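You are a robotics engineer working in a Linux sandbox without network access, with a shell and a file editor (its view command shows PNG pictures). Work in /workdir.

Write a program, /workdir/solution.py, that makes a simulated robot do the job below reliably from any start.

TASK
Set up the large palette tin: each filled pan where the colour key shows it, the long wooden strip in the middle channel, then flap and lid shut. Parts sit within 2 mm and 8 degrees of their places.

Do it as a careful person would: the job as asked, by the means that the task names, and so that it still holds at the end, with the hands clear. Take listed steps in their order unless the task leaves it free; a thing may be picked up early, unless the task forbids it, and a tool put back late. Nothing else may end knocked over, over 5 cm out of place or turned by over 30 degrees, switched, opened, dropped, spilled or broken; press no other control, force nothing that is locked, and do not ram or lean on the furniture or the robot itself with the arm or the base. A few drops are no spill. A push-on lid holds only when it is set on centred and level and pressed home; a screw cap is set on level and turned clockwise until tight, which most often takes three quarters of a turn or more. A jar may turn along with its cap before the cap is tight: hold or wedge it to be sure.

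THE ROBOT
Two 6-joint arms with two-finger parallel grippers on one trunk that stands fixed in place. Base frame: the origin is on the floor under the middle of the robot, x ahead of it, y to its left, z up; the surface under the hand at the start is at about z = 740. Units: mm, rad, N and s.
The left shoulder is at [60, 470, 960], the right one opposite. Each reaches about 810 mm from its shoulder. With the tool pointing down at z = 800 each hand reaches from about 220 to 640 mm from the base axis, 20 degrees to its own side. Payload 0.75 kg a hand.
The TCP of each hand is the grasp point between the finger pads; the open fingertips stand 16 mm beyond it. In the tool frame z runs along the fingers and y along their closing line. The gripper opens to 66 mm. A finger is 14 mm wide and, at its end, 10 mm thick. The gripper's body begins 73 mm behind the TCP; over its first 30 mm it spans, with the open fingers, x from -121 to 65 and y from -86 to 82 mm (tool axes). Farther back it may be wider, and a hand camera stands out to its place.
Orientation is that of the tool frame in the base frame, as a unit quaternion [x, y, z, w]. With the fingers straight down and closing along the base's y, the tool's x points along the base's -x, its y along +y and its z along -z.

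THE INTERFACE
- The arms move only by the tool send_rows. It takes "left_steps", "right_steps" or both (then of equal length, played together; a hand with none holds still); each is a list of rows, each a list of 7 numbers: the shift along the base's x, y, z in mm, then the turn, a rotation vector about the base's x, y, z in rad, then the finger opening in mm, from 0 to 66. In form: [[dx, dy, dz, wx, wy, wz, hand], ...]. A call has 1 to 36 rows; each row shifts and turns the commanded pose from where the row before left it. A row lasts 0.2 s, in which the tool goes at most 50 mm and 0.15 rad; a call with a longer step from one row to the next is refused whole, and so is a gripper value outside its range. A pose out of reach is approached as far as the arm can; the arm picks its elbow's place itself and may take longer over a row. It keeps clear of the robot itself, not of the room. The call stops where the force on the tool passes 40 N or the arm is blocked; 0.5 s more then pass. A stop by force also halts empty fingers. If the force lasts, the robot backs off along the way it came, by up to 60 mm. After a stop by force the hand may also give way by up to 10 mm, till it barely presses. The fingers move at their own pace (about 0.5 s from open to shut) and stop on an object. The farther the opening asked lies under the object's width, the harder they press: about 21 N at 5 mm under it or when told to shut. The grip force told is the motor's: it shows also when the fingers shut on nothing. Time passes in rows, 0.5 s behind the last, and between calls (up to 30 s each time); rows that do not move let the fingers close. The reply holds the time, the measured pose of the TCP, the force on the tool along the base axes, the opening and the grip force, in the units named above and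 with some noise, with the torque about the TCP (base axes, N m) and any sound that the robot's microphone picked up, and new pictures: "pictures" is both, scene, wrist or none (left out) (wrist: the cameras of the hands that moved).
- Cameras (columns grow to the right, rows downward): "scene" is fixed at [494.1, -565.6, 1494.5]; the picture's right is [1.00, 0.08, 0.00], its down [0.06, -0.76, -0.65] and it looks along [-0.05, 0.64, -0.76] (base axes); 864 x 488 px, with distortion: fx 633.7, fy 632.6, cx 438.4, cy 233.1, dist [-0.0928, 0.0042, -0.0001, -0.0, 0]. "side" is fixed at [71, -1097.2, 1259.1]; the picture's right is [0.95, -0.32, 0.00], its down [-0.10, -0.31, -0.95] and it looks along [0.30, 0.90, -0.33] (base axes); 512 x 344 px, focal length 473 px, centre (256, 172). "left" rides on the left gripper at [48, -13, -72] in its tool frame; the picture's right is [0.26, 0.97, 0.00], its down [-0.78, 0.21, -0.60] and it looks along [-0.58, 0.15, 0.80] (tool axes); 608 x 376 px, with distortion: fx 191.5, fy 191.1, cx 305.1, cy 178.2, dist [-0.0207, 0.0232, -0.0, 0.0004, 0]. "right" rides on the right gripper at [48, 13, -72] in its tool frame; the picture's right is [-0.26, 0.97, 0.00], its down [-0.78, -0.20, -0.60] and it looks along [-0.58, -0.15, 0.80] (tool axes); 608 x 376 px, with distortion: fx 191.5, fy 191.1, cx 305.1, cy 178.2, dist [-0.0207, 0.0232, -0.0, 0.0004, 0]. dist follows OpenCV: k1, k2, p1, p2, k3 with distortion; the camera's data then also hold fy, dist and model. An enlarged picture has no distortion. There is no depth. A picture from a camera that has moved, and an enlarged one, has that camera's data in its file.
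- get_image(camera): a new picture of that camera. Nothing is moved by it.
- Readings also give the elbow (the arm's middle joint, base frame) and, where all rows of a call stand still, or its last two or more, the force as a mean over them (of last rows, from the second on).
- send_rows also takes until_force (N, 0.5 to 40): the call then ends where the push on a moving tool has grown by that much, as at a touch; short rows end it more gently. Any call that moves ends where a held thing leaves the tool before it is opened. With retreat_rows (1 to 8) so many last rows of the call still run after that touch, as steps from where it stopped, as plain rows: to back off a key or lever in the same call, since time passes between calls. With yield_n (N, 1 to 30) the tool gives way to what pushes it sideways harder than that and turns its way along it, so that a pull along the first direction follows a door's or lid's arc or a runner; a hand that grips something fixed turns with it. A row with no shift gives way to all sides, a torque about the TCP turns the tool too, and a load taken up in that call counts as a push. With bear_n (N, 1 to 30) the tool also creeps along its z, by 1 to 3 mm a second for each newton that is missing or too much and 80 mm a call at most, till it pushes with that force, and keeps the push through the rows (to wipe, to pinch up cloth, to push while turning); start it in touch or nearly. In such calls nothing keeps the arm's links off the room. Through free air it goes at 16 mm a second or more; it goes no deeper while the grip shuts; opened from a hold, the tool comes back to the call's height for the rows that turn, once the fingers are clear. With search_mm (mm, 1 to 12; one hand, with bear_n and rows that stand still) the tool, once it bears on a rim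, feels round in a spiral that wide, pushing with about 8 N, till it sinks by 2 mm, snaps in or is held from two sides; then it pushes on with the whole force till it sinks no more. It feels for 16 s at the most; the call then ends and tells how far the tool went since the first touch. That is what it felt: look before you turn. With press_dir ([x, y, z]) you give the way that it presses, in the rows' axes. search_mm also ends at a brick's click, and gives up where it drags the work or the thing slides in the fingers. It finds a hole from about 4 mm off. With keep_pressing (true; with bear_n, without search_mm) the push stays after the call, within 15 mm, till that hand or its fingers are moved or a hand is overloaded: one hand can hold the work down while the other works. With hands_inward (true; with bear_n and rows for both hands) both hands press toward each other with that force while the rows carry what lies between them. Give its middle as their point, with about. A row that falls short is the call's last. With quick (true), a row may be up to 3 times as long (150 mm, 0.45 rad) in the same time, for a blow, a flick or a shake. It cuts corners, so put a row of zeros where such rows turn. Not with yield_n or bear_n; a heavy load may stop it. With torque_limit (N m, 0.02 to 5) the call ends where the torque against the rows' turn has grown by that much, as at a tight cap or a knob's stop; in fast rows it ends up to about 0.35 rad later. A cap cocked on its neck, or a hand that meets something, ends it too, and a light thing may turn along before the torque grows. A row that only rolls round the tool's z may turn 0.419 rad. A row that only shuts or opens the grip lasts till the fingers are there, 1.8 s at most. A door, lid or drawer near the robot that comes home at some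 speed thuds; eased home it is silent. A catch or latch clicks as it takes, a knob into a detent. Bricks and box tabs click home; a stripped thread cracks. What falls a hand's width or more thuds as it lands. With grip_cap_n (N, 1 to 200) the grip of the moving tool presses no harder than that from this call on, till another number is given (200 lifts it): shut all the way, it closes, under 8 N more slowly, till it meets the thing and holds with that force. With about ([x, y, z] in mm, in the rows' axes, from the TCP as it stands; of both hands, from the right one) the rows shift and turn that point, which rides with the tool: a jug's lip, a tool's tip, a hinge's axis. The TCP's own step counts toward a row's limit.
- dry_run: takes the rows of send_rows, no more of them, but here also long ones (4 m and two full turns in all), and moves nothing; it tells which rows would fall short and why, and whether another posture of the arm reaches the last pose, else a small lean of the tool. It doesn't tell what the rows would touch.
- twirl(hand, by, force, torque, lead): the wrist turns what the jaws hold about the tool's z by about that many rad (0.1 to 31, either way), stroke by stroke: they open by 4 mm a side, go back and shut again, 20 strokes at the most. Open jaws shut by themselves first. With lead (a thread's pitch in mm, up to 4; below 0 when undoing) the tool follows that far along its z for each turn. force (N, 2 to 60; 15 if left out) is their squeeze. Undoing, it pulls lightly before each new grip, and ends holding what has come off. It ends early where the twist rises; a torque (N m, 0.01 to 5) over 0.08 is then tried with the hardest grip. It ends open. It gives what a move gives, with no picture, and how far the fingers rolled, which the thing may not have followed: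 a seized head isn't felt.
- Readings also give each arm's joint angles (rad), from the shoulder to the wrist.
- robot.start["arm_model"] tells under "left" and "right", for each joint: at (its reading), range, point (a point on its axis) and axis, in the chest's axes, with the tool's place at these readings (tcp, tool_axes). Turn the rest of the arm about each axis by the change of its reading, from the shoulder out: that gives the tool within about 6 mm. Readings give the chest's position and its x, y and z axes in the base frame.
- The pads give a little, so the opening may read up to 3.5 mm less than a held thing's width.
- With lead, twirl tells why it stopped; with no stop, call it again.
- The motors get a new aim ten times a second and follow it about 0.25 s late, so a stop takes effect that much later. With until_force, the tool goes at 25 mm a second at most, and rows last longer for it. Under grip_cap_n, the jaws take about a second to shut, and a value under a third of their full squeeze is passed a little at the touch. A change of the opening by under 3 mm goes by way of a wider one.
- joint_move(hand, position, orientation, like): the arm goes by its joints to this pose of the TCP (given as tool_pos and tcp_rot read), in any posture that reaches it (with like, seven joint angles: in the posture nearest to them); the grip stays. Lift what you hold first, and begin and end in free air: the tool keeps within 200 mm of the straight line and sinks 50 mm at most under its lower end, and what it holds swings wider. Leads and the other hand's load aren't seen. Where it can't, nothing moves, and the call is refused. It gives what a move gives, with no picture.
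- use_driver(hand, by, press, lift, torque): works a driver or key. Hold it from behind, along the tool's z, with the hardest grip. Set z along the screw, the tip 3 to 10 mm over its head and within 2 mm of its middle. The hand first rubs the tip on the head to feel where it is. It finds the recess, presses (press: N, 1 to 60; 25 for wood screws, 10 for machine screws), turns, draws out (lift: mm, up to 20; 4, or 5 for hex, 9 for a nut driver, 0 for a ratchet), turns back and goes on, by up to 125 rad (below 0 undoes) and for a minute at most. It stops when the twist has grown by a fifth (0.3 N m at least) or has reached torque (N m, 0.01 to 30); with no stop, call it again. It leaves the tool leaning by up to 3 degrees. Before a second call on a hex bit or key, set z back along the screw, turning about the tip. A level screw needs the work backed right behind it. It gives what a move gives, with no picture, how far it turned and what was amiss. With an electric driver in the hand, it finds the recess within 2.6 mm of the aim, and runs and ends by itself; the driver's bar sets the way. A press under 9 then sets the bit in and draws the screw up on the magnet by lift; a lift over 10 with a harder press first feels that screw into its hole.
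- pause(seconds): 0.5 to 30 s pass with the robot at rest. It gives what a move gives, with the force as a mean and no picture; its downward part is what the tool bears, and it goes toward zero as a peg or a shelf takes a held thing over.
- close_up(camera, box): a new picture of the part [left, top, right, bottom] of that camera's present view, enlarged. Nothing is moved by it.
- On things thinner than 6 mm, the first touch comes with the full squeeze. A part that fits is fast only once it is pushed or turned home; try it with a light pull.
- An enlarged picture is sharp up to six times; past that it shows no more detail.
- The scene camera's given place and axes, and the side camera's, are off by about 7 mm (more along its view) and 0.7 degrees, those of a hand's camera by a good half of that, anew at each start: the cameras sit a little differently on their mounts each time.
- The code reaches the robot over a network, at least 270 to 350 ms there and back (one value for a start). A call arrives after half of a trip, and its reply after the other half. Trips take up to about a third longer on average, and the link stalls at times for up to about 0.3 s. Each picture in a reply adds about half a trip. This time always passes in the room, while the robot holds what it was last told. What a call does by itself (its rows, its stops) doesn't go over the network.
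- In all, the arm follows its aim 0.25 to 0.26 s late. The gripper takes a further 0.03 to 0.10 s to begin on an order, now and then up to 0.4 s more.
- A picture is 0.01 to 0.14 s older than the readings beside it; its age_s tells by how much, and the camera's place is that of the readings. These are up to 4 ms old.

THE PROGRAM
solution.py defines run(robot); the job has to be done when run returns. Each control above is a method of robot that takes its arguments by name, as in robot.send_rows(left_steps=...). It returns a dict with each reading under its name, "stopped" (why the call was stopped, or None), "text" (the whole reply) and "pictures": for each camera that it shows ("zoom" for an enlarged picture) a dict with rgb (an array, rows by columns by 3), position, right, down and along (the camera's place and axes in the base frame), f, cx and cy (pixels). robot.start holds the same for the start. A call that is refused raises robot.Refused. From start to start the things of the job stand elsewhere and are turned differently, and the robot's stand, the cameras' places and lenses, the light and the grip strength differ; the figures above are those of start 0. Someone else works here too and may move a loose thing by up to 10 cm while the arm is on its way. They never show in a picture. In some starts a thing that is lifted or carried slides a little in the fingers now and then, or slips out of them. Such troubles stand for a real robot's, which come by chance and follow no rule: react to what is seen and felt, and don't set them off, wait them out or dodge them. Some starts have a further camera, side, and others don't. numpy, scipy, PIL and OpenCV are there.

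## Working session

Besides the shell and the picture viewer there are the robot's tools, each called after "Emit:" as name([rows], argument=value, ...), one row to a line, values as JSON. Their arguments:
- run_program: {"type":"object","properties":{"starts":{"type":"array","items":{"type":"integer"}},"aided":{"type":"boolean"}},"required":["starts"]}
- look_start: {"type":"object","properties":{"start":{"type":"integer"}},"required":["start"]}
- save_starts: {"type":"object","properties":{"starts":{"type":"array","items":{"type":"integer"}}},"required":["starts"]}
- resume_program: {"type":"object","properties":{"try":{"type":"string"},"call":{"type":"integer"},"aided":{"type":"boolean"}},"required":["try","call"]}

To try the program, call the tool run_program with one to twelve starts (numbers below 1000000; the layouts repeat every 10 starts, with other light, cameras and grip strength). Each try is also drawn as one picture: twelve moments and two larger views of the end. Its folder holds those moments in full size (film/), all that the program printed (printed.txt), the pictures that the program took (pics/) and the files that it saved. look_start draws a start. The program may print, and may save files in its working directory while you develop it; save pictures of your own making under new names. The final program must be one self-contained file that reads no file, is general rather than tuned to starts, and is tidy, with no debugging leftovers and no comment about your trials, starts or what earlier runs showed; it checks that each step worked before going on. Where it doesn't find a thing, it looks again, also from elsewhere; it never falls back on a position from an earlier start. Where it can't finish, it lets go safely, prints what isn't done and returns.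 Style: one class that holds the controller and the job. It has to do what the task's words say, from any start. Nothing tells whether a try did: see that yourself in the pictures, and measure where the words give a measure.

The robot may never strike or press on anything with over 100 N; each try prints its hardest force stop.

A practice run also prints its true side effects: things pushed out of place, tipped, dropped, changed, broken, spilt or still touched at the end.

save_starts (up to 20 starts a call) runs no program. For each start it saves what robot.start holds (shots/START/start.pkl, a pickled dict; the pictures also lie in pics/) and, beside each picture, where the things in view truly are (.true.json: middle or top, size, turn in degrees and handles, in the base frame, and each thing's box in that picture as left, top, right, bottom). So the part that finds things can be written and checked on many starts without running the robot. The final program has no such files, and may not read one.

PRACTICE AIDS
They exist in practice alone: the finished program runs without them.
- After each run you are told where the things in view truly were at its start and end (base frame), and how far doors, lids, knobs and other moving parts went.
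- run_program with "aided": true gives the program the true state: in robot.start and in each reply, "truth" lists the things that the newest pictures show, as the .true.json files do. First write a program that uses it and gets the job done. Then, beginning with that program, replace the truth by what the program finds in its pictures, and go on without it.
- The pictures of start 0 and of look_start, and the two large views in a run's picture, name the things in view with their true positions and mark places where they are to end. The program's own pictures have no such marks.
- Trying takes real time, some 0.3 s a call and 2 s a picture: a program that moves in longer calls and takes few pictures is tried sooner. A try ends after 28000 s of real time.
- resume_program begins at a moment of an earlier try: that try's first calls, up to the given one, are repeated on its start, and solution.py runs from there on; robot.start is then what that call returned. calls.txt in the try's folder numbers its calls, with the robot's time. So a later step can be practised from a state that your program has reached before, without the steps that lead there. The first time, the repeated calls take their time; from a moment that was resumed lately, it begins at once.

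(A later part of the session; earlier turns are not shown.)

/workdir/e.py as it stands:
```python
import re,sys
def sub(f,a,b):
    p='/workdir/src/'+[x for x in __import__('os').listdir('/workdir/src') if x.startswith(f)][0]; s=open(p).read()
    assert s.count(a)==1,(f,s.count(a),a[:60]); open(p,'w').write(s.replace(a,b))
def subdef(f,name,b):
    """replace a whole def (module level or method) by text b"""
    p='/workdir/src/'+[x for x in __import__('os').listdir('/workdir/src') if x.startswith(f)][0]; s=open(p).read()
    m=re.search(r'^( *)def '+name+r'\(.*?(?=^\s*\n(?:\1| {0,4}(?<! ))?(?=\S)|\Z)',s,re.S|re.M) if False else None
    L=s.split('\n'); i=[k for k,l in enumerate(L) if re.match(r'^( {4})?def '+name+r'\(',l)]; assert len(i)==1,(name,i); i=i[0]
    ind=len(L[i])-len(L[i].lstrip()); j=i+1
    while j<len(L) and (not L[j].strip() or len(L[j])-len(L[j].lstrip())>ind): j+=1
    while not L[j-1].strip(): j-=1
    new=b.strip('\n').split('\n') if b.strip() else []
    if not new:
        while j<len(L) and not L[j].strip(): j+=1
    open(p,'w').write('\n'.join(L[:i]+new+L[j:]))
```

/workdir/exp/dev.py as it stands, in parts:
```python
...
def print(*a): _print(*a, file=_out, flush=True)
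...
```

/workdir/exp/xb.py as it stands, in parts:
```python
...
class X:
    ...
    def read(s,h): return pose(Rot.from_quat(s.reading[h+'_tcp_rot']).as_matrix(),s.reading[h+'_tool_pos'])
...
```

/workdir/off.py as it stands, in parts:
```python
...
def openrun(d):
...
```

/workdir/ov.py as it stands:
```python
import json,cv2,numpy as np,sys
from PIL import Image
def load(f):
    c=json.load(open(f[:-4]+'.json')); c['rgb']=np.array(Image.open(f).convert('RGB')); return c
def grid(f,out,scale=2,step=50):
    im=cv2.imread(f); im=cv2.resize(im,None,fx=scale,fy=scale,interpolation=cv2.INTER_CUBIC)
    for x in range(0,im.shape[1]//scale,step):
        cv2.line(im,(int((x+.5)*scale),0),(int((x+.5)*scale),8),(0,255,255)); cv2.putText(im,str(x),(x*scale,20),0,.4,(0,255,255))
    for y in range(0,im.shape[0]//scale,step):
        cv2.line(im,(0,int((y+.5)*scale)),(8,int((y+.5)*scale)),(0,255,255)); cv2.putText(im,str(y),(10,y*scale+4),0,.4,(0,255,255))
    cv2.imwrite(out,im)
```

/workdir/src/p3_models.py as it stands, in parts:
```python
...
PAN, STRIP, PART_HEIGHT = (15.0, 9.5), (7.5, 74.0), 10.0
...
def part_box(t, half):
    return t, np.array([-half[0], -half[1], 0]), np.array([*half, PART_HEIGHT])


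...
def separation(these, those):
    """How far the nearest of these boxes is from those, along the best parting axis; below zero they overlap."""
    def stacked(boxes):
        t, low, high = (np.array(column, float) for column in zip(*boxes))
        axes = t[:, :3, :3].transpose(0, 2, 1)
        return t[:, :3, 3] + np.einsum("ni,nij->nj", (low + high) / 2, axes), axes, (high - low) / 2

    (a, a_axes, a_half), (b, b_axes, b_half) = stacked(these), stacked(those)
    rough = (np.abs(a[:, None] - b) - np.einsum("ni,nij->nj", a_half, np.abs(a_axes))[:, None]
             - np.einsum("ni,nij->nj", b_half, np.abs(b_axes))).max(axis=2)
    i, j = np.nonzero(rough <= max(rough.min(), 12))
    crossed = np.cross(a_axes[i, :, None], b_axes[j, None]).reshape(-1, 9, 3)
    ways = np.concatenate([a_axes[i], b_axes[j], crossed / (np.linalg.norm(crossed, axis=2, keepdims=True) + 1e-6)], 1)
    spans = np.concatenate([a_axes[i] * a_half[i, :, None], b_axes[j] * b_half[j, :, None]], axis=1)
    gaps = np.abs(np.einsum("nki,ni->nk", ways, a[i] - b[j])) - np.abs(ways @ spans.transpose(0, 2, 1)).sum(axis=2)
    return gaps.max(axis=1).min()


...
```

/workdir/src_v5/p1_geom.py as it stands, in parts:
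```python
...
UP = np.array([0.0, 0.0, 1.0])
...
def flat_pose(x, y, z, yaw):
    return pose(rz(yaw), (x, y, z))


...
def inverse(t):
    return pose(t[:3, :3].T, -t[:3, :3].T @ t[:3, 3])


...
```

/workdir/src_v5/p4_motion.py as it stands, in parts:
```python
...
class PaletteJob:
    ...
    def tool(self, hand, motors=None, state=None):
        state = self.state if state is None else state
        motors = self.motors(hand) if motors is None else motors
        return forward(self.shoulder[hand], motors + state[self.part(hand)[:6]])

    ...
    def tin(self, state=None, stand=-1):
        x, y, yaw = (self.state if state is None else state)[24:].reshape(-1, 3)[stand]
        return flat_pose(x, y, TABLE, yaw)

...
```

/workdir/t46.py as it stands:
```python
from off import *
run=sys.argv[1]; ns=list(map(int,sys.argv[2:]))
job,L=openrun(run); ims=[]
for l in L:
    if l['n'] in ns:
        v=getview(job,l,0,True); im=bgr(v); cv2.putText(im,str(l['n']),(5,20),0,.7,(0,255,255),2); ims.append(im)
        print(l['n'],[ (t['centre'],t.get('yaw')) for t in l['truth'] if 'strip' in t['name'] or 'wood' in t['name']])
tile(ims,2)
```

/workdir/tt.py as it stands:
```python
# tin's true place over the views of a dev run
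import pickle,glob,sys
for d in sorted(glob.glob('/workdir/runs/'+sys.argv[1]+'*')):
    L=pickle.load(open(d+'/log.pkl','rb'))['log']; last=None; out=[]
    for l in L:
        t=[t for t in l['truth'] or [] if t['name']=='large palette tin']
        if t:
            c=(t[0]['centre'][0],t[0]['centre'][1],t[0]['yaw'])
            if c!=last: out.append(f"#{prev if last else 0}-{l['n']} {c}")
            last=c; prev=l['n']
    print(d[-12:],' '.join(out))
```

Emit:
run_program(starts=[32,36,37,39,38,31], aided=true)

```text
start 32: the program ran to its end; ended at 1138 s after 490 calls; force stops 0; side effects: none; picture: runs/026_start32/film.png
truly, at the start (base frame, mm): large palette tin middle [424.0, -168.0, 748.0], turned -89.0 degrees; filled pan middle [344.0, -22.0, 745.0], turned 112.0 degrees; filled pan middle [370.0, -296.0, 745.0], turned -70.0 degrees; filled pan middle [277.0, 28.0, 745.0], turned 69.0 degrees; filled pan middle [303.0, -272.0, 745.0], turned -88.0 degrees; filled pan middle [459.0, -327.0, 745.0], turned -68.0 degrees; filled pan middle [570.0, -327.0, 745.0], turned 132.0 degrees; filled pan middle [247.0, -24.0, 745.0], turned -73.0 degrees; filled pan middle [391.0, 34.0, 745.0], turned 9.0 degrees; filled pan middle [591.0, -279.0, 745.0], turned 180.0 degrees; filled pan middle [310.0, -323.0, 745.0], turned -91.0 degrees; filled pan middle [259.0, -226.0, 745.0], turned 137.0 degrees; filled pan middle [475.0, 42.0, 745.0], turned -135.0 degrees; filled pan middle [540.0, -274.0, 745.0], turned 102.0 degrees; filled pan middle [586.0, 7.0, 745.0], turned 8.0 degrees; long wooden strip middle [495.0, -44.0, 745.0], turned 5.0 degrees
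truly, at the end (base frame, mm): large palette tin middle [427.0, -158.0, 748.0], turned -92.0 degrees; filled pan middle [454.0, -94.0, 748.0], turned 88.0 degrees; filled pan middle [453.0, -116.0, 748.0], turned -92.0 degrees; filled pan middle [453.0, -138.0, 748.0], turned 88.0 degrees; filled pan middle [452.0, -159.0, 748.0], turned -92.0 degrees; filled pan middle [452.0, -181.0, 748.0], turned -92.0 degrees; filled pan middle [451.0, -202.0, 748.0], turned 88.0 degrees; filled pan middle [450.0, -224.0, 748.0], turned 88.0 degrees; filled pan middle [404.0, -93.0, 748.0], turned 88.0 degrees; filled pan middle [403.0, -114.0, 748.0], turned 88.0 degrees; filled pan middle [402.0, -136.0, 748.0], turned -92.0 degrees; filled pan middle [402.0, -158.0, 748.0], turned 88.0 degrees; filled pan middle [401.0, -179.0, 748.0], turned -92.0 degrees; filled pan middle [401.0, -201.0, 748.0], turned 88.0 degrees; filled pan middle [400.0, -222.0, 748.0], turned -92.0 degrees; long wooden strip middle [427.0, -159.0, 748.0], turned -92.0 degrees

start 36: the program ran to its end; ended at 1432 s after 596 calls; force stops 0; side effects: none; picture: runs/026_start36/film.png
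truly, at the start (base frame, mm): large palette tin middle [442.0, 56.0, 748.0], turned -95.0 degrees; filled pan middle [277.0, 28.0, 745.0], turned -87.0 degrees; filled pan middle [278.0, -75.0, 745.0], turned -13.0 degrees; filled pan middle [566.0, 208.0, 745.0], turned -47.0 degrees; filled pan middle [322.0, 142.0, 745.0], turned -12.0 degrees; filled pan middle [339.0, -20.0, 745.0], turned -119.0 degrees; filled pan middle [385.0, -75.0, 745.0], turned 21.0 degrees; filled pan middle [451.0, 228.0, 745.0], turned -34.0 degrees; filled pan middle [312.0, 220.0, 745.0], turned -101.0 degrees; filled pan middle [386.0, 229.0, 745.0], turned 47.0 degrees; filled pan middle [451.0, -101.0, 745.0], turned 121.0 degrees; filled pan middle [330.0, -125.0, 745.0], turned -117.0 degrees; filled pan middle [508.0, -105.0, 745.0], turned -161.0 degrees; filled pan middle [389.0, -143.0, 745.0], turned -63.0 degrees; filled pan middle [559.0, -71.0, 745.0], turned 62.0 degrees; long wooden strip middle [451.0, 171.0, 745.0], turned 2.0 degrees
truly, at the end (base frame, mm): large palette tin middle [445.0, 60.0, 748.0], turned -93.0 degrees; filled pan middle [474.0, 122.0, 748.0], turned -93.0 degrees; filled pan middle [472.0, 101.0, 748.0], turned 87.0 degrees; filled pan middle [471.0, 79.0, 748.0], turned -93.0 degrees; filled pan middle [470.0, 58.0, 748.0], turned -93.0 degrees; filled pan middle [467.0, 15.0, 748.0], turned 86.0 degrees; filled pan middle [466.0, -7.0, 748.0], turned 87.0 degrees; filled pan middle [423.0, 125.0, 748.0], turned -93.0 degrees; filled pan middle [422.0, 104.0, 748.0], turned 87.0 degrees; filled pan middle [421.0, 82.0, 748.0], turned 87.0 degrees; filled pan middle [419.0, 61.0, 748.0], turned -93.0 degrees; filled pan middle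 [419.0, 39.0, 748.0], turned -93.0 degrees; filled pan middle [417.0, 17.0, 748.0], turned 87.0 degrees; filled pan middle [416.0, -4.0, 748.0], turned 87.0 degrees; long wooden strip middle [445.0, 59.0, 748.0], turned -93.0 degrees; thumb nut middle [295.0, -365.0, 746.0], turned -90.0 degrees

start 37: the program ran to its end; ended at 806 s after 336 calls; force stops 0; side effects: none; picture: runs/026_start37/film.png
truly, at the start (base frame, mm): large palette tin middle [420.0, -5.0, 748.0], turned -90.0 degrees; filled pan middle [263.0, 197.0, 745.0], turned -87.0 degrees; filled pan middle [573.0, -119.0, 745.0], turned 104.0 degrees; filled pan middle [332.0, 52.0, 745.0], turned -166.0 degrees; filled pan middle [292.0, -96.0, 745.0], turned -1.0 degrees; filled pan middle [405.0, -134.0, 745.0], turned -91.0 degrees; filled pan middle [386.0, 145.0, 745.0], turned 122.0 degrees; filled pan middle [261.0, 38.0, 745.0], turned 101.0 degrees; filled pan middle [313.0, 102.0, 745.0], turned 21.0 degrees; filled pan middle [554.0, 179.0, 745.0], turned 135.0 degrees; filled pan middle [494.0, -173.0, 745.0], turned -51.0 degrees; filled pan middle [288.0, -184.0, 745.0], turned -6.0 degrees; filled pan middle [514.0, -120.0, 745.0], turned -102.0 degrees; filled pan middle [339.0, -163.0, 745.0], turned 159.0 degrees; filled pan middle [281.0, 155.0, 745.0], turned 83.0 degrees; long wooden strip middle [493.0, 128.0, 745.0], turned 7.0 degrees
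truly, at the end (base frame, mm): large palette tin middle [569.0, 66.0, 748.0], turned -88.0 degrees; filled pan middle [591.0, 132.0, 748.0], turned 92.0 degrees; filled pan middle [573.0, -119.0, 745.0], turned 104.0 degrees; filled pan middle [332.0, 52.0, 745.0], turned -166.0 degrees; filled pan middle [312.0, -132.0, 745.0], turned -90.0 degrees; filled pan middle [594.0, 45.0, 748.0], turned 91.0 degrees; filled pan middle [386.0, 145.0, 745.0], turned 122.0 degrees; filled pan middle [596.0, 2.0, 748.0], turned 92.0 degrees; filled pan middle [541.0, 130.0, 748.0], turned 92.0 degrees; filled pan middle [542.0, 108.0, 748.0], turned 92.0 degrees; filled pan middle [543.0, 86.0, 748.0], turned -88.0 degrees; filled pan middle [543.0, 65.0, 748.0], turned 92.0 degrees; filled pan middle [544.0, 43.0, 748.0], turned -88.0 degrees; filled pan middle [545.0, 22.0, 748.0], turned 92.0 degrees; filled pan middle [281.0, 155.0, 745.0], turned 83.0 degrees; long wooden strip middle [500.0, 154.0, 745.0], turned 2.0 degrees

start 39: the program ran to its end; ended at 1702 s after 678 calls; force stops 0; side effects: none; picture: runs/026_start39/film.png
truly, at the start (base frame, mm): large palette tin middle [412.0, -53.0, 748.0], turned -91.0 degrees; filled pan middle [271.0, 55.0, 745.0], turned -98.0 degrees; filled pan middle [596.0, -188.0, 745.0], turned 167.0 degrees; filled pan middle [477.0, 142.0, 745.0], turned -92.0 degrees; filled pan middle [353.0, -200.0, 745.0], turned -68.0 degrees; filled pan middle [587.0, -19.0, 745.0], turned -1.0 degrees; filled pan middle [347.0, 157.0, 745.0], turned 88.0 degrees; filled pan middle [253.0, -8.0, 745.0], turned 35.0 degrees; filled pan middle [411.0, -198.0, 745.0], turned -86.0 degrees; filled pan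 middle [289.0, -169.0, 745.0], turned 158.0 degrees; filled pan middle [476.0, -183.0, 745.0], turned 20.0 degrees; filled pan middle [529.0, -178.0, 745.0], turned 89.0 degrees; filled pan middle [591.0, 120.0, 745.0], turned -59.0 degrees; long wooden strip middle [507.0, 70.0, 745.0], turned -3.0 degrees; large tin flap middle [315.0, -50.0, 757.0], turned to 180.0 degrees (shut 0.0, open 180.0); thumb nut middle [295.0, -297.0, 746.0], turned -90.0 degrees
truly, at the end (base frame, mm): large palette tin middle [410.0, -47.0, 748.0], turned -91.0 degrees; filled pan middle [436.0, 17.0, 748.0], turned 89.0 degrees; filled pan middle [436.0, -5.0, 748.0], turned 89.0 degrees; filled pan middle [435.0, -27.0, 748.0], turned -91.0 degrees; filled pan middle [435.0, -70.0, 748.0], turned -91.0 degrees; filled pan middle [434.0, -91.0, 748.0], turned 89.0 degrees; filled pan middle [434.0, -112.0, 748.0], turned 89.0 degrees; filled pan middle [386.0, -4.0, 748.0], turned -91.0 degrees; filled pan middle [385.0, -26.0, 748.0], turned -91.0 degrees; filled pan middle [385.0, -47.0, 748.0], turned 89.0 degrees; filled pan middle [385.0, -69.0, 748.0], turned -91.0 degrees; filled pan middle [384.0, -91.0, 748.0], turned 89.0 degrees; filled pan middle [384.0, -112.0, 748.0], turned 89.0 degrees; long wooden strip middle [409.0, -48.0, 748.0], turned -91.0 degrees; thumb nut middle [295.0, -353.0, 746.0], turned -90.0 degrees; thumb nut middle [295.0, -297.0, 746.0], turned -90.0 degrees
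truly, parts that move: large tin flap turns from 0 (shut) to 180 (open) degrees: 180 at the start, -0 to 180 on the way, -0 at the end; large tin lid turns from 0 (shut) to 180 (open) degrees: 180 at the start, -0 to 180 on the way, -0 at the end

start 38: the program ran to its end; ended at 1627 s after 663 calls; force stops 0; side effects: none; picture: runs/026_start38/film.png
truly, at the start (base frame, mm): large palette tin middle [427.0, -39.0, 748.0], turned -177.0 degrees; filled pan middle [374.0, 121.0, 745.0], turned 163.0 degrees; filled pan middle [296.0, -251.0, 745.0], turned 2.0 degrees; filled pan middle [583.0, 12.0, 745.0], turned 82.0 degrees; filled pan middle [256.0, -191.0, 745.0], turned -131.0 degrees; filled pan middle [446.0, -208.0, 745.0], turned -77.0 degrees; filled pan middle [599.0, -69.0, 745.0], turned -96.0 degrees; filled pan middle [289.0, -38.0, 745.0], turned 91.0 degrees; filled pan middle [535.0, -154.0, 745.0], turned -124.0 degrees; filled pan middle [586.0, -169.0, 745.0], turned -66.0 degrees; filled pan middle [365.0, -228.0, 745.0], turned 36.0 degrees; filled pan middle [309.0, -134.0, 745.0], turned -123.0 degrees; filled pan middle [249.0, -129.0, 745.0], turned 169.0 degrees; filled pan middle [323.0, 125.0, 745.0], turned 58.0 degrees; long wooden strip middle [500.0, 89.0, 745.0], turned -23.0 degrees; large tin flap middle [422.0, 58.0, 757.0], turned to 180.0 degrees (shut 0.0, open 180.0)
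truly, at the end (base frame, mm): large palette tin middle [434.0, -39.0, 748.0], turned 178.0 degrees; filled pan middle [498.0, -65.0, 748.0], turned -1.0 degrees; filled pan middle [476.0, -65.0, 748.0], turned 179.0 degrees; filled pan middle [455.0, -64.0, 748.0], turned -1.0 degrees; filled pan middle [433.0, -64.0, 748.0], turned 179.0 degrees; filled pan middle [412.0, -64.0, 748.0], turned -1.0 degrees; filled pan middle [390.0, -63.0, 748.0], turned 178.0 degrees; filled pan middle [499.0, -15.0, 748.0], turned -1.0 degrees; filled pan middle [477.0, -15.0, 748.0], turned -2.0 degrees; filled pan middle [455.0, -15.0, 748.0], turned -1.0 degrees; filled pan middle [434.0, -14.0, 748.0], turned 178.0 degrees; filled pan middle [412.0, -13.0, 748.0], turned -1.0 degrees; filled pan middle [391.0, -12.0, 748.0], turned -1.0 degrees; filled pan middle [369.0, -12.0, 748.0], turned -1.0 degrees; long wooden strip middle [433.0, -39.0, 748.0], turned -2.0 degrees; thumb nut middle [295.0, -353.0, 746.0], turned -90.0 degrees
truly, parts that move: large tin flap turns from 0 (shut) to 180 (open) degrees: 180 at the start, -0 to 180 on the way, -0 at the end; large tin lid turns from 0 (shut) to 180 (open) degrees: 179.4 at the start, -0 to 180 on the way, -0 at the end

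start 31: the program ran to its end; ended at 1576 s after 651 calls; force stops 0; side effects: none; picture: runs/026_start31/film.png
truly, at the start (base frame, mm): large palette tin middle [441.0, -44.0, 748.0], turned -92.0 degrees; filled pan middle [294.0, 110.0, 745.0], turned 21.0 degrees; filled pan middle [405.0, -226.0, 745.0], turned -54.0 degrees; filled pan middle [351.0, 126.0, 745.0], turned 15.0 degrees; filled pan middle [245.0, -230.0, 745.0], turned 121.0 degrees; filled pan middle [552.0, -144.0, 745.0], turned -86.0 degrees; filled pan middle [511.0, -221.0, 745.0], turned -52.0 degrees; filled pan middle [268.0, -1.0, 745.0], turned -105.0 degrees; filled pan middle [320.0, 36.0, 745.0], turned -84.0 degrees; filled pan middle [305.0, -95.0, 745.0], turned 161.0 degrees; filled pan middle [390.0, -164.0, 745.0], turned -177.0 degrees; filled pan middle [520.0, 145.0, 745.0], turned 134.0 degrees; filled pan middle [338.0, -154.0, 745.0], turned 113.0 degrees; filled pan middle [452.0, 112.0, 745.0], turned 77.0 degrees; long wooden strip middle [490.0, 68.0, 745.0], turned -3.0 degrees; large tin flap middle [344.0, -41.0, 757.0], turned to 180.0 degrees (shut 0.0, open 180.0)
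truly, at the end (base frame, mm): large palette tin middle [443.0, -42.0, 748.0], turned -94.0 degrees; filled pan middle [473.0, 21.0, 748.0], turned 86.0 degrees; filled pan middle [471.0, -1.0, 748.0], turned 86.0 degrees; filled pan middle [470.0, -23.0, 748.0], turned -94.0 degrees; filled pan middle [468.0, -44.0, 748.0], turned -94.0 degrees; filled pan middle [465.0, -87.0, 748.0], turned 86.0 degrees; filled pan middle [422.0, 24.0, 748.0], turned 86.0 degrees; filled pan middle [421.0, 3.0, 748.0], turned -94.0 degrees; filled pan middle [419.0, -19.0, 748.0], turned -94.0 degrees; filled pan middle [418.0, -41.0, 748.0], turned -94.0 degrees; filled pan middle [417.0, -62.0, 748.0], turned 86.0 degrees; filled pan middle [415.0, -84.0, 748.0], turned 86.0 degrees; filled pan middle [413.0, -105.0, 748.0], turned 86.0 degrees; long wooden strip middle [443.0, -43.0, 748.0], turned -94.0 degrees; thumb nut middle [295.0, -353.0, 746.0], turned -90.0 degrees; thumb nut middle [295.0, -297.0, 746.0], turned -90.0 degrees
truly, parts that move: large tin flap turns from 0 (shut) to 180 (open) degrees: 180 at the start, -0 to 180 on the way, -0 at the end; large tin lid turns from 0 (shut) to 180 (open) degrees: 180 at the start, -0 to 180 on the way, -0 at the end
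```

```bash
cd /workdir; cat > lg.sh <<'E'
#!/bin/bash
# condensed dev log
for f in runs/$1*/dev.txt; do echo "== $f"; cut -c1-${2:-170} $f | grep -v "release\|  tip\|shot\|MOVE [0-9].*seat\|SEATED \[(0.[89]\|SEATED \[(1.0\|LEAF\|after\|find_tin\|press (\|MOVE.*\]$\|locate [0-9]* True \[.*740. \]" | grep -v "hold \[.\{0,2\}[01]\.. .\{0,2\}[01]\.. .\{0,2\}[01]\.[0-9 ]\] \[.\{0,2\}[0-3]\.. .\{0,2\}[0-3]\.. "; done
E
chmod +x lg.sh; tail -32 runs/026_start37/dev.txt | cut -c1-260; python3 tt.py 026_start37
```

```text
[407s #180] MOVE 0 [314.6  98.4 740. ] left w 19.0 lean 0 x 0 gap 31.0 c 1.7 seat
[433s #191]   hold [ 0.8  0.2 -0.4] [ 1.4 -0.3  1. ]
[443s #196]   release [ 0.1 -0.9 12. ] [-1.3  0.1 -0.2]
[455s #202]   locate 0 True SEATED [(1.0, 328)]
[455s #202] MOVE 7 [266.1 192.5 740. ] left w 19.0 lean -7 x -1 gap 31.0 c 1.8 seat
[490s #217]   release [ 0.4  0.6 13.3] [-0.6 -1.2  0.4]
[504s #223]   locate 7 True [-0.6 -2.7  2.8] [-19.8   0.7  -0.5] [(0.86, 281)]
[504s #223] DRAG 7 [447.5  47.2 745.1] ('left', 13, 0.12) c 0.1 [1.4 9.9 0. ]
[504s #223]   press ('left', 13, 0.12) 4.0
[520s #227]   tip [30.4 65.5 14.2] [9.6, -10.6, -2.5]
[528s #232]   locate 7 True SEATED [(0.9, 296)]
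[528s #232] MOVE 3 [ 286.  -187.4  740. ] right w 19.0 lean -7 x -1 gap 31.0 c 1.2 seat
[557s #243]   hold [-0.3  0.1 -2.4] [ 0.1  1.2 -0.5]
[589s #257]   release [-0.7 -0.9  6. ] [-0.4  0.   0.2]
[603s #263]   locate 3 True SEATED [(1.0, 327)]
[603s #263] MOVE 13 [262.2  35.5 740. ] right w 19.0 lean 0 x 0 gap 31.0 c 1.7 seat
[634s #278]   release [-0.2 -0.3 13.4] [ 0.2  0.1 -0.1]
[646s #284]   locate 13 True SEATED [(1.0, 303)]
[646s #284] MOVE 10 [291.5 -99.2 740. ] right w 19.0 lean -14 x 1 gap 31.0 c 2.1 seat
[652s #286]   refit None (1.0, 104)
[652s #286]   pick failed 31.1
[663s #290]   locate 10 True [291.4 -99.1 740. ] [(0.91, 220)]
[663s #290] MOVE 10 [291.4 -99.1 740. ] right w 19.0 lean 14 x -1 gap 31.0 c 2.1 seat
[685s #298]   tin not seen (0.01, 5)
[688s #300]   tin not seen (0.03, 18)
[688s #300]   find_tin right
Stopped: the tin was not found
[776s #324]   PUT ASIDE True
[785s #326]   hold [-0.5  0.1 -0.8] [ 0.8  0.  -0.1]
Not done: pan 7 of the key is not in its place; pan 9 of the key is not in its place; pan 10 of the key is not in its place; pan 11 of the key is not in its place; pan 13 of the key is not in its place; the strip is not in its channel; the flap is not shut; th
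[805s #336]    shot [(None, [569.0, 66.0, 748.0], -88.0)]
[805s #336] DONE
/026_start37 #0-4 (420.0, -5.0, -90.0) #163-168 (420.0, -6.0, -90.0) #170-178 (422.0, -9.0, -89.0) #223-230 (422.0, -9.0, -90.0) #292-298 (568.0, 66.0, -88.0) #298-300 (569.0, 66.0, -88.0)
```

View /workdir/runs/026_start37/film.png

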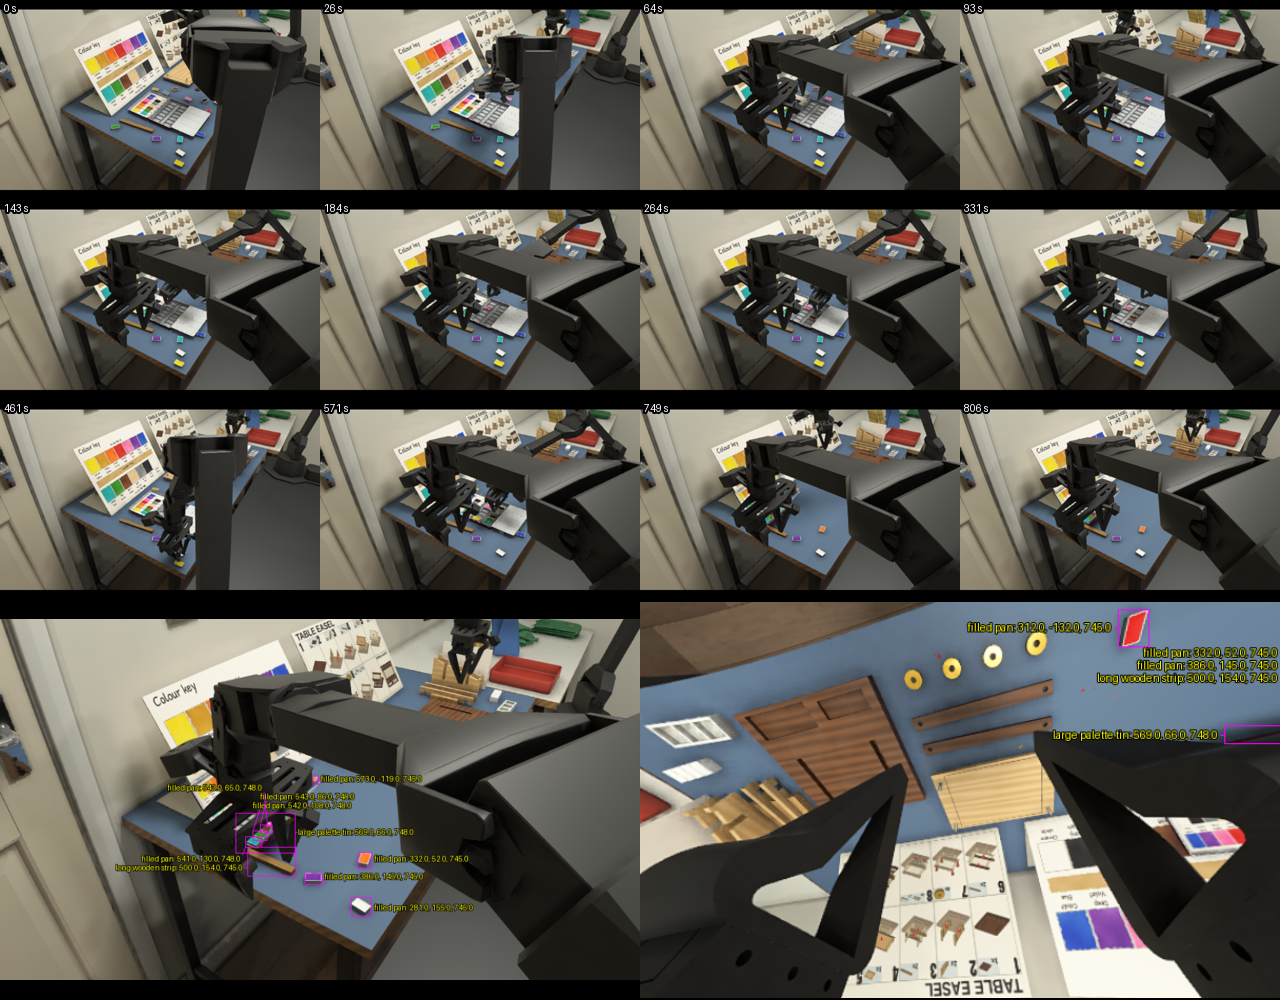

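```bash
cd /workdir; python3 t46.py 026_start37 286 288 290 292 298 300 >/dev/null; sed -n '290,300p' runs/026_start37/calls.txt; python3 - <<'E'
from off import *
job,L=openrun('026_start37')
for l in L:
    if l['n'] in (286,292,298): 
        job.state=l['state']; print(l['n'],l['hand'],l['gap'],(inverse(job.tin())@job.tool(l['hand'],l['motors']))[:3].round(2).tolist(),job.state[-3:],[(t['name'],t['centre'],t.get('now')) for t in l['truth'] if 'tin' in t['name'] or t['centre'][2]!=748])
E
```

```text
290 663.2 s close_up
291 670.6 s send_rows
292 670.9 s close_up
293 673.6 s send_rows
294 675.9 s send_rows
295 677.8 s send_rows
296 680.5 s send_rows
297 685.2 s send_rows
298 685.5 s close_up
299 688.5 s send_rows
300 688.8 s close_up
286 right 31.1 [[0.01, 1.0, 0.01, -129.15], [0.97, -0.01, 0.25, -89.76], [0.25, 0.0, -0.97, 46.94]] [423.07 -14.46  -0.  ] [('large palette tin', [422.0, -9.0, 748.0], None), ('filled pan', [573.0, -119.0, 745.0], None), ('filled pan', [332.0, 52.0, 745.0], None), ('filled pan', [292.0, -96.0, 745.0], None), ('filled pan', [386.0, 145.0, 745.0], None), ('filled pan', [281.0, 155.0, 745.0], None), ('long wooden strip', [493.0, 128.0, 745.0], None)]
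292 right 31.1 [[-0.01, -1.0, -0.0, -130.46], [-0.97, 0.01, 0.25, -90.18], [-0.25, 0.01, -0.97, 46.69]] [423.08 -14.36  -0.  ] [('large palette tin', [422.0, -9.0, 748.0], None), ('filled pan', [573.0, -119.0, 745.0], None), ('filled pan', [332.0, 52.0, 745.0], None), ('filled pan', [292.0, -96.0, 745.0], None), ('filled pan', [386.0, 145.0, 745.0], None), ('filled pan', [281.0, 155.0, 745.0], None), ('long wooden strip', [493.0, 128.0, 745.0], None)]
298 right 17.9 [[-0.97, -0.01, 0.23, 13.53], [-0.01, 1.0, 0.01, 0.7], [-0.23, 0.01, -0.97, 43.7]] [423.08 -14.36  -0.  ] [('large palette tin', [568.0, 66.0, 748.0], None), ('filled pan', [573.0, -119.0, 745.0], None), ('filled pan', [332.0, 52.0, 745.0], None), ('filled pan', [443.0, -8.0, 770.0], None), ('filled pan', [386.0, 145.0, 745.0], None), ('filled pan', [281.0, 155.0, 745.0], None), ('long wooden strip', [500.0, 154.0, 745.0], None)]
```

View /workdir/my/m.png

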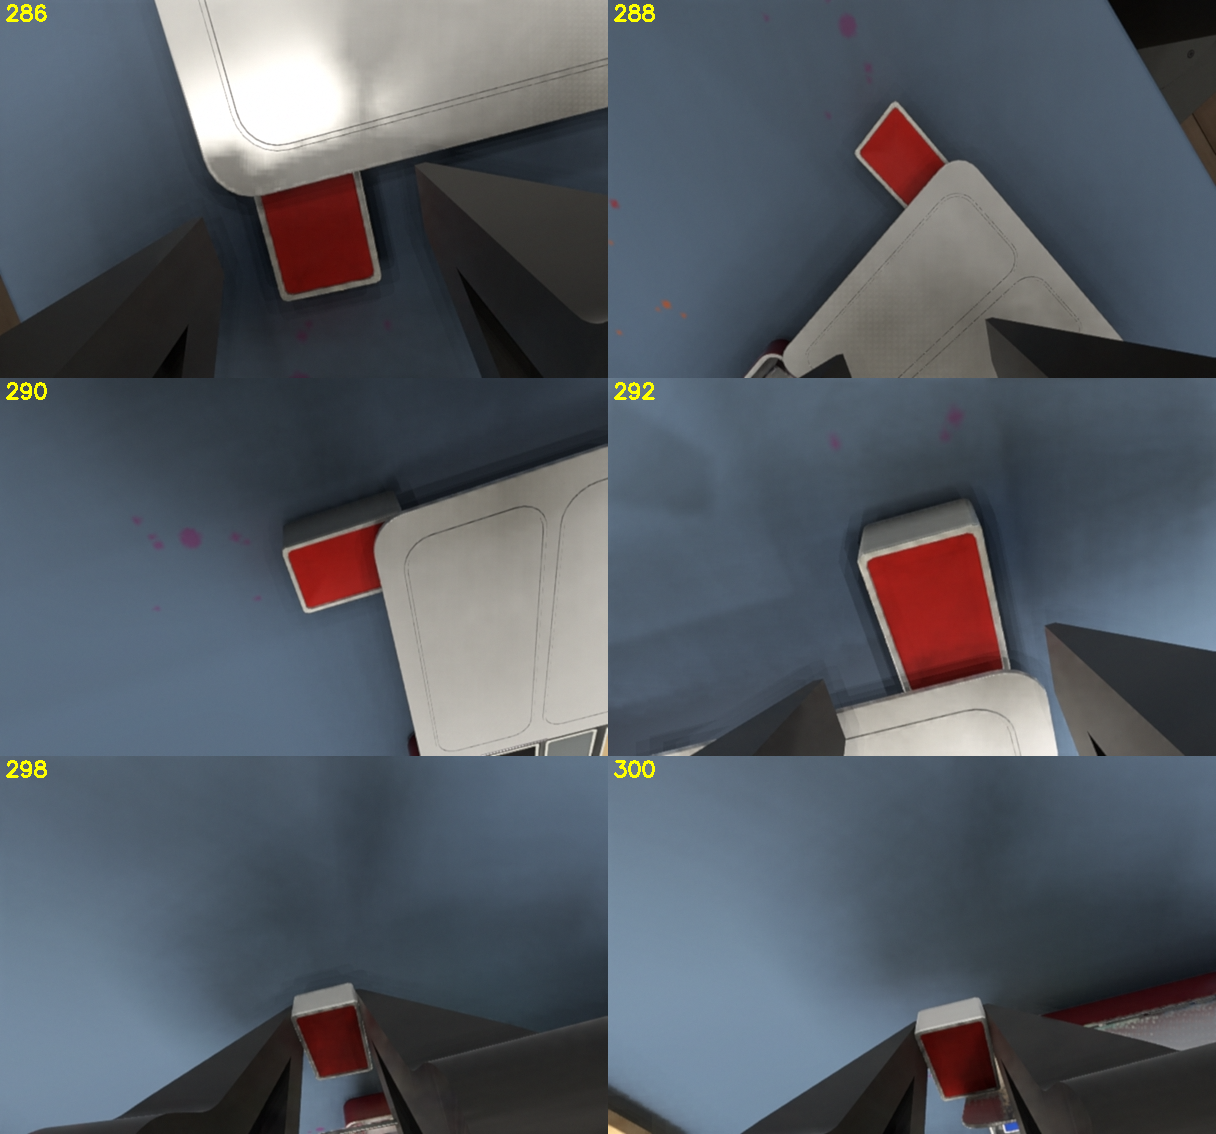

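```bash
cd /workdir; python3 - <<'E'
from off import *
a=part_box(flat_pose(0,0,0,0),PAN); b=part_box(flat_pose(5,3,2,.2),PAN); print('before',separation([a],[b]))
exec(open('/workdir/e.py').read())
sub('p3','''    ways = np.concatenate([a_axes[i], b_axes[j], crossed / (np.linalg.norm(crossed, axis=2, keepdims=True) + 1e-6)], 1)
''','''    sizes = np.linalg.norm(crossed, axis=2, keepdims=True)
    ways = np.concatenate([a_axes[i], b_axes[j], np.where(sizes > 1e-6, crossed / (sizes + 1e-12), UP)], axis=1)
''')
E
python3 -c "
from off import *
a=part_box(flat_pose(0,0,0,0),PAN); b=part_box(flat_pose(5,3,2,.2),PAN); print('after',separation([a],[b]))"
for k in 32 36 39 38 31; do ./lg.sh 026_start$k; done; python3 tt.py 026
```

```text
before 0.0
after -7.999999999959732
== runs/026_start32/dev.txt
[8s #4]   NEW STAND [ 406.1 -166.6   -1.6] 0
[124s #50] SURVEY 15 [2, 1, 8, 'strip', 12, 7, 0, 9, 5, 10, 13, 11, 3, 6, 4] foot 614.0 dt [7, 9, 5, False, 5, 5, 6, 5, 7, 2, 8, 3, 6, 5, 5]
[196s #81]   hold [-0.4  1.3 -0.9] [4.4 2.  0.6]
[716s #323]   hold [0.  0.4 0.3] [ 1.7 -5.4 -0.2]
[722s #327]   hold [-0.1 -0.2  0.4] [-1.4  4.8 -0.3]
[738s #334] DRAG 6 [579.5   4.7 740. ] ('left', 15, 0.7) c 5.5 [-46.  46.   0.]
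[788s #347]   refit [ 0.3 -0.6  0.2] (0.77, 126)
[882s #388]   locate 6 True SEATED [(0.64, 210)]
[882s #388] MOVE strip [490.3 -46.7 740. ] right w 15.0 lean -7 x 40 gap 27.0 c 1.3 seat
[894s #390]   refit [0.5 1.4 0. ] (0.71, 125)
[946s #414]   locate strip True [-2.1 -0.4  2.4] [-0.1 19.5  0.8] [(0.76, 293)]
[946s #414] DRAG strip [ 417.8 -169.   744.7] ('right', 0, 0) c 0.0 [8.6 1.5 0. ]
[965s #421]   NEW STAND [ 422.7 -167.     0.6] [2.7 1.6]
[999s #435]   locate 6 True SEATED [(0.7, 229)]
[999s #435] ALL_SIT True
[1039s #449]   NEW STAND [ 421.7 -165.    -0.8] [-0.5  1.7]
[1039s #449]   see_leaf flap 85 (0.97, 278)
  ~ call 454 ['heard: thud']
[1063s #459]   NEW STAND [ 421.9 -159.5   -0.3] [0.5 6.6]
[1063s #459]   see_leaf flap 180 (0.97, 285)
[1095s #472]   see_leaf lid 96 (1.0, 120)
  ~ call 479 ['heard: click']
The tin is filled and shut.
[1137s #490] DONE
== runs/026_start36/dev.txt
[8s #4]   NEW STAND [435.8  52.   -4.8] 0
[122s #51] SURVEY 14 [6, 9, 2, 0, 12, 1, 13, 3, 5, 8, 7, 'strip', 4, 11] foot 626.0 dt [4, 3, 6, 4, 7, 4, 2, 2, 5, 4, 10, False, 3, 7]
[177s #74]   locate 9 True [2.  0.2 2.5] [  0.  -10.    0.8] [(0.97, 317)]
[177s #74] DRAG 9 [470.3  76.1 744.8] ('left', 0, 0.12) c 0.1 [-8.6  0.4  0. ]
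[310s #134]   hold [-0.5 -0.1 -3. ] [0.4 1.7 0.5]
[478s #206]   hold [-0.2 -0.6  0.9] [-3.1 -6.  -1.3]
[679s #294]   hold [-0.6  1.9 -0.2] [9.8 3.6 0. ]
[707s #307]   locate 6 True SEATED [(0.61, 201)]
[772s #333]   reach_down failed 8.0
[779s #336]   see_leaf flap 0 (0.96, 274)
[791s #341]   reach_down failed 7.3
[798s #344]   see_leaf flap 0 (0.96, 275)
[830s #356]   NEW STAND [441.   54.5  -3.2] [-0.2 -3. ]
[830s #356]   see_leaf flap 85 (0.96, 274)
[887s #381] SURVEY 3 [11, 10, 'strip'] foot 622.0 dt [3, 4, False]
[899s #384]   pick failed 41.5
[1032s #431]   see_leaf flap 0 (0.96, 275)
[1116s #471] MOVE strip [448.6 171.6 740. ] left w 15.0 lean 0 x 30 gap 27.0 c 1.1 seat
[1124s #473]   refit [1.2 0.  0.1] (0.75, 136)
  !! call 478 send_rows stopped in row 9 (left hand): the held thing left the tool; the commanded pose is now the measured one time: 1135.9 | left_tool_pos: [422.2, 168.6
[1138s #480]   pick failed 7.7
[1138s #480]   PUT ASIDE False
[1152s #486]   locate strip True [446.8 169.4 740. ] [(0.94, 396)]
[1152s #486] MOVE strip [446.8 169.4 740. ] left w 15.0 lean -7 x 29 gap 27.0 c 1.2 seat
[1160s #488]   refit [1.8 0.4 0.2] (0.78, 110)
[1211s #510]   locate strip True [-0.1  2.   2.7] [ 2.4 -2.5  0.2] [(0.89, 346)]
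[1211s #510] DRAG strip [441.6  55.3 745. ] ('left', 1, 0.12) c 0.1 [-0.8 -9.1  0. ]
[1288s #540]   locate 6 True SEATED [(0.58, 190)]
[1288s #540] ALL_SIT True
[1332s #555]   see_leaf flap 85 (0.95, 273)
  ~ call 560 ['heard: thud']
[1355s #565]   NEW STAND [442.   59.6  -3.6] [0.1 6.3]
[1355s #565]   see_leaf flap 180 (0.97, 284)
[1389s #578]   see_leaf lid 94 (1.0, 121)
  ~ call 585 ['heard: click']
The tin is filled and shut.
[1432s #596] DONE
== runs/026_start39/dev.txt
[8s #4]   NEW STAND [396.1 -60.4  -2.5] 0
[121s #50] SURVEY 13 [9, 5, 2, 'strip', 7, 8, 3, 6, 4, 11, 1, 13, 12] foot 630.0 dt [7, 5, 3, False, 11, 6, 3, 5, 3, 4, 3, 6, 7]
[220s #92]   hold [ 1.4 -0.  -2. ] [ 0.3 -0.3 -0.1]
[521s #225]   hold [ 0.3 -0.2  0.1] [-0.5 -4.1 -0.3]
[690s #286]   hold [ 0.1  0.8 -0.7] [ 6.9 -1.1  0. ]
[730s #301]   reach_down failed 4.8
[733s #302]   pick failed 30.6
[783s #326]   locate 6 True SEATED [(0.66, 215)]
[783s #326] DRAG 12 [582. -21. 740.] ('right', 2, 0.55) c 2.0 [  0. -90.   0.]
[857s #353]   hold [-0.8  0.   1.5] [ 0.3  4.3 -0. ]
[886s #367]   hold [ 0.9  0.9 -1.7] [ 6.5 -3.1  1. ]
[914s #379]   locate 12 True [-2.8 -0.1  2.5] [-0.2 11.  -1.9] [(1.0, 327)]
[914s #379] DRAG 12 [428.2 -99.4 744.8] ('right', 0, 0) c 0.0 [9.7 0.  0. ]
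[978s #402]   NEW STAND [406.5 -54.1  -2.4] [-0.2  1.5]
[978s #402]   see_leaf flap 86 (0.96, 270)
[1037s #427] SURVEY 4 [1, 0, 10, 'strip'] foot 626.0 dt [4, 4, 6, False]
[1212s #485]   see_leaf flap 0 (0.96, 273)
[1373s #552] MOVE strip [501.8  66.5 740. ] left w 15.0 lean -14 x 37 gap 27.0 c 1.5 seat
[1407s #563]   hold [-0.2 -0.   2. ] [-1.4  2.5  0.4]
[1532s #615]   locate 6 True SEATED [(0.61, 200)]
[1544s #619] ALL_SIT True
[1587s #634]   NEW STAND [407.8 -58.5   0.1] [ 0.4 -2.8]
[1587s #634]   see_leaf flap 85 (0.97, 286)
  ~ call 640 ['heard: thud']
[1618s #645]   see_leaf flap 180 (0.96, 279)
[1624s #648]   NEW STAND [408.6 -53.3   0.3] [1.2 4.8]
[1648s #657]   see_leaf lid 92 (0.99, 119)
  ~ call 665 ['heard: click']
The tin is filled and shut.
[1701s #678] DONE
== runs/026_start38/dev.txt
[8s #4]   NEW STAND [421.3 -43.3 -87.8] 0
[121s #50] SURVEY 14 [0, 9, 6, 2, 8, 4, 12, 5, 3, 10, 1, 'strip', 7, 11] foot 634.0 dt [12, 8, 7, 13, 7, 8, 11, 8, 8, 8, 12, False, 11, 10]
[129s #52]   refit [-0.3  0.4  0.1] (0.78, 128)
[166s #71]   locate 6 True SEATED [(0.75, 245)]
[224s #95]   refit None (0.96, 316)
[224s #95]   pick failed 30.8
[232s #99]   locate 8 False False [(0.0, 0)]
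[283s #118] SURVEY 12 [8, 0, 12, 9, 4, 5, 3, 10, 1, 'strip', 7, 11] foot 634.0 dt [10, 11, 10, 8, 8, 8, 3, 8, 13, False, 10, 9]
[319s #130]   tin not seen (0.53, 104)
[332s #137]   tin not seen (0.68, 98)
[343s #143]   NEW STAND [426.7 -39.4 -87.7] [-1.8 -0.8]
[372s #154]   tin not seen (0.61, 85)
[376s #157]   hold [0.3 0.4 0.1] [ 1.2 -6.3  0.6]
[380s #159]   tin not seen (0.66, 94)
[401s #169]   tin not seen (0.67, 80)
[489s #206]   hold [-0.1  0.5  0.2] [ 2.2 -5.1  0.6]
[501s #211]   tin not seen (0.63, 92)
[520s #222]   tin not seen (0.63, 92)
[542s #232]   pick failed 30.8
[634s #269]   hold [-0.   1.   0.8] [ 4.2 -3.4  0.3]
[814s #343]   locate 7 True [290.8   8.1 743.4] [(0.77, 253)]
[842s #353]   hold [ 0.8  3.2 -3.1] [ 5.4 -5.7 -2.4]
[900s #377]   hold [ 2.8  0.1 -0.6] [-0.8  0.6  0.6]
[979s #409] DRAG 9 [582.7  12.2 740. ] ('left', 3, 0.7) c 5.4 [-41.6  17.2   0. ]
[1107s #459]   NEW STAND [429.5 -40.3 -89.3] [ 3.4 -0.5]
[1107s #459]   see_leaf flap 85 (0.97, 279)
[1162s #483] SURVEY 2 ['strip', 13] foot 634.0 dt [False, 2]
[1171s #485]   refit [-0.2  0.1 -0. ] (0.72, 124)
[1193s #492]   hold [ 0.6 -3.1  5.2] [-1.   3.8  0.2]
[1218s #501]   locate strip True [293.3   2.1 740. ] [(0.9, 365)]
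[1292s #528]   see_leaf flap 0 (1.0, 182)
[1335s #548] MOVE strip [293.3   2.1 740. ] right w 15.0 lean 0 x 30 gap 27.0 c 1.1 seat
[1346s #551]   refit [-0.3 -6.3 -0. ] (1.0, 165)
[1426s #586]   locate 6 True SEATED [(0.78, 257)]
[1426s #586] ALL_SIT True
[1465s #599]   see_leaf flap 84 (1.0, 187)
  ~ call 604 ['heard: thud']
[1489s #609]   NEW STAND [437.2 -40.7 -90.7] [ 7.  -0.2]
[1489s #609]   see_leaf flap 180 (1.0, 197)
  !! call 619 send_rows stopped in row 13 (right hand): the held thing left the tool; the commanded pose is now the measured one time: 1516.9 | left_tool_pos: [309.7, 356
[1528s #626]   see_leaf lid 0 (1.0, 124)
[1572s #642]   see_leaf lid 91 (0.99, 125)
  ~ call 650 ['heard: click']
The tin is filled and shut.
[1626s #663] DONE
== runs/026_start31/dev.txt
[7s #4]   NEW STAND [437.2 -35.3  -2.9] 0
[117s #50] SURVEY 12 [5, 12, 6, 0, 'strip', 9, 8, 7, 3, 10, 4, 11] foot 618.0 dt [6, 7, 6, 6, False, 5, 6, 6, 11, 11, 7, 11]
[254s #109]   hold [ 2.3 -0.5  2.9] [-2.4 -7.  -1.2]
[286s #123]   refit None (0.92, 301)
[286s #123]   pick failed 30.8
[389s #166]   hold [ 0.5  2.  -0.1] [11.2 -2.3  0.1]
[396s #170]   hold [-0.3 -1.3  0.3] [-8.4  1.4 -0.3]
[410s #177]   hold [ 0.   1.1 -0.2] [7.1 0.2 0.2]
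[424s #184]   hold [-0.1 -1.1  0.4] [-6.9  0.1 -0.1]
[438s #191]   hold [-0.2  0.7 -0.4] [4.2 1.3 0. ]
[586s #256]   hold [-1.4  0.3  1.5] [10.1  5.3  1.9]
[594s #261]   hold [ 0.9 -0.6 -1.6] [-9.4 -3.9 -1.7]
[809s #353]   refit [ 1.1 -0.9  0.7] (0.76, 125)
[863s #379]   locate 6 True SEATED [(0.77, 253)]
[899s #391]   NEW STAND [443.1 -39.2  -4.8] [0.6 4. ]
[899s #391]   see_leaf flap 86 (0.96, 275)
[955s #416] SURVEY 4 [13, 2, 1, 'strip'] foot 614.0 dt [7, 11, 9, False]
[1113s #469]   locate 1 True [293.5  85.7 743.1] [(0.81, 266)]
[1141s #478]   see_leaf flap 0 (0.97, 279)
[1165s #488]   hold [ 1.5  0.7 -2.7] [ 6.5 -6.7 -1.6]
[1301s #546] MOVE strip [491.3  68.2 740. ] left w 15.0 lean -20 x 35 gap 27.0 c 1.9 seat
[1413s #590]   locate 6 True SEATED [(0.74, 242)]
[1413s #590] ALL_SIT True
[1455s #604]   see_leaf flap 85 (0.96, 275)
[1465s #608]   NEW STAND [443.1 -43.6  -2.9] [-0.5 -3.2]
  ~ call 610 ['heard: thud']
[1485s #615]   see_leaf flap 180 (0.97, 281)
[1524s #630]   see_leaf lid 94 (1.0, 121)
  ~ call 638 ['heard: click']
The tin is filled and shut.
[1575s #651] DONE
/026_start31 #0-4 (441.0, -44.0, -92.0) #114-119 (440.0, -43.0, -92.0) #381-391 (441.0, -40.0, -94.0) #471-478 (441.0, -41.0, -94.0) #594-604 (442.0, -42.0, -93.0) #608-615 (442.0, -38.0, -93.0) #618-630 (443.0, -42.0, -94.0)
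/026_start32 #0-4 (424.0, -168.0, -89.0) #414-421 (426.0, -166.0, -89.0) #438-449 (426.0, -165.0, -90.0) #452-459 (426.0, -159.0, -90.0) #462-472 (427.0, -160.0, -92.0)
/026_start36 #0-4 (442.0, 56.0, -95.0) #95-100 (442.0, 57.0, -96.0) #347-356 (442.0, 54.0, -93.0) #424-431 (443.0, 53.0, -93.0) #510-518 (443.0, 52.0, -93.0) #544-555 (443.0, 54.0, -94.0) #558-565 (443.0, 59.0, -94.0) #569-578 (445.0, 60.0, -93.0)
/026_start37 #0-4 (420.0, -5.0, -90.0) #163-168 (420.0, -6.0, -90.0) #170-178 (422.0, -9.0, -89.0) #223-230 (422.0, -9.0, -90.0) #292-298 (568.0, 66.0, -88.0) #298-300 (569.0, 66.0, -88.0)
/026_start38 #0-4 (427.0, -39.0, -177.0) #86-91 (426.0, -39.0, -177.0) #121-130 (426.0, -40.0, -177.0) #138-143 (425.0, -40.0, -177.0) #252-257 (424.0, -40.0, -177.0) #445-459 (428.0, -40.0, -179.0) #521-528 (428.0, -40.0, -180.0) #590-599 (429.0, -40.0, 180.0) #602-609 (435.0, -40.0, 180.0) #613-626 (434.0, -40.0, 179.0) #630-642 (433.0, -40.0, 179.0)
/026_start39 #0-4 (412.0, -53.0, -91.0) #141-146 (411.0, -53.0, -91.0) #391-402 (411.0, -51.0, -92.0) #478-485 (411.0, -52.0, -92.0) #522-527 (412.0, -54.0, -92.0) #623-634 (413.0, -56.0, -90.0) #638-645 (413.0, -51.0, -90.0) #648-657 (412.0, -51.0, -92.0)
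```

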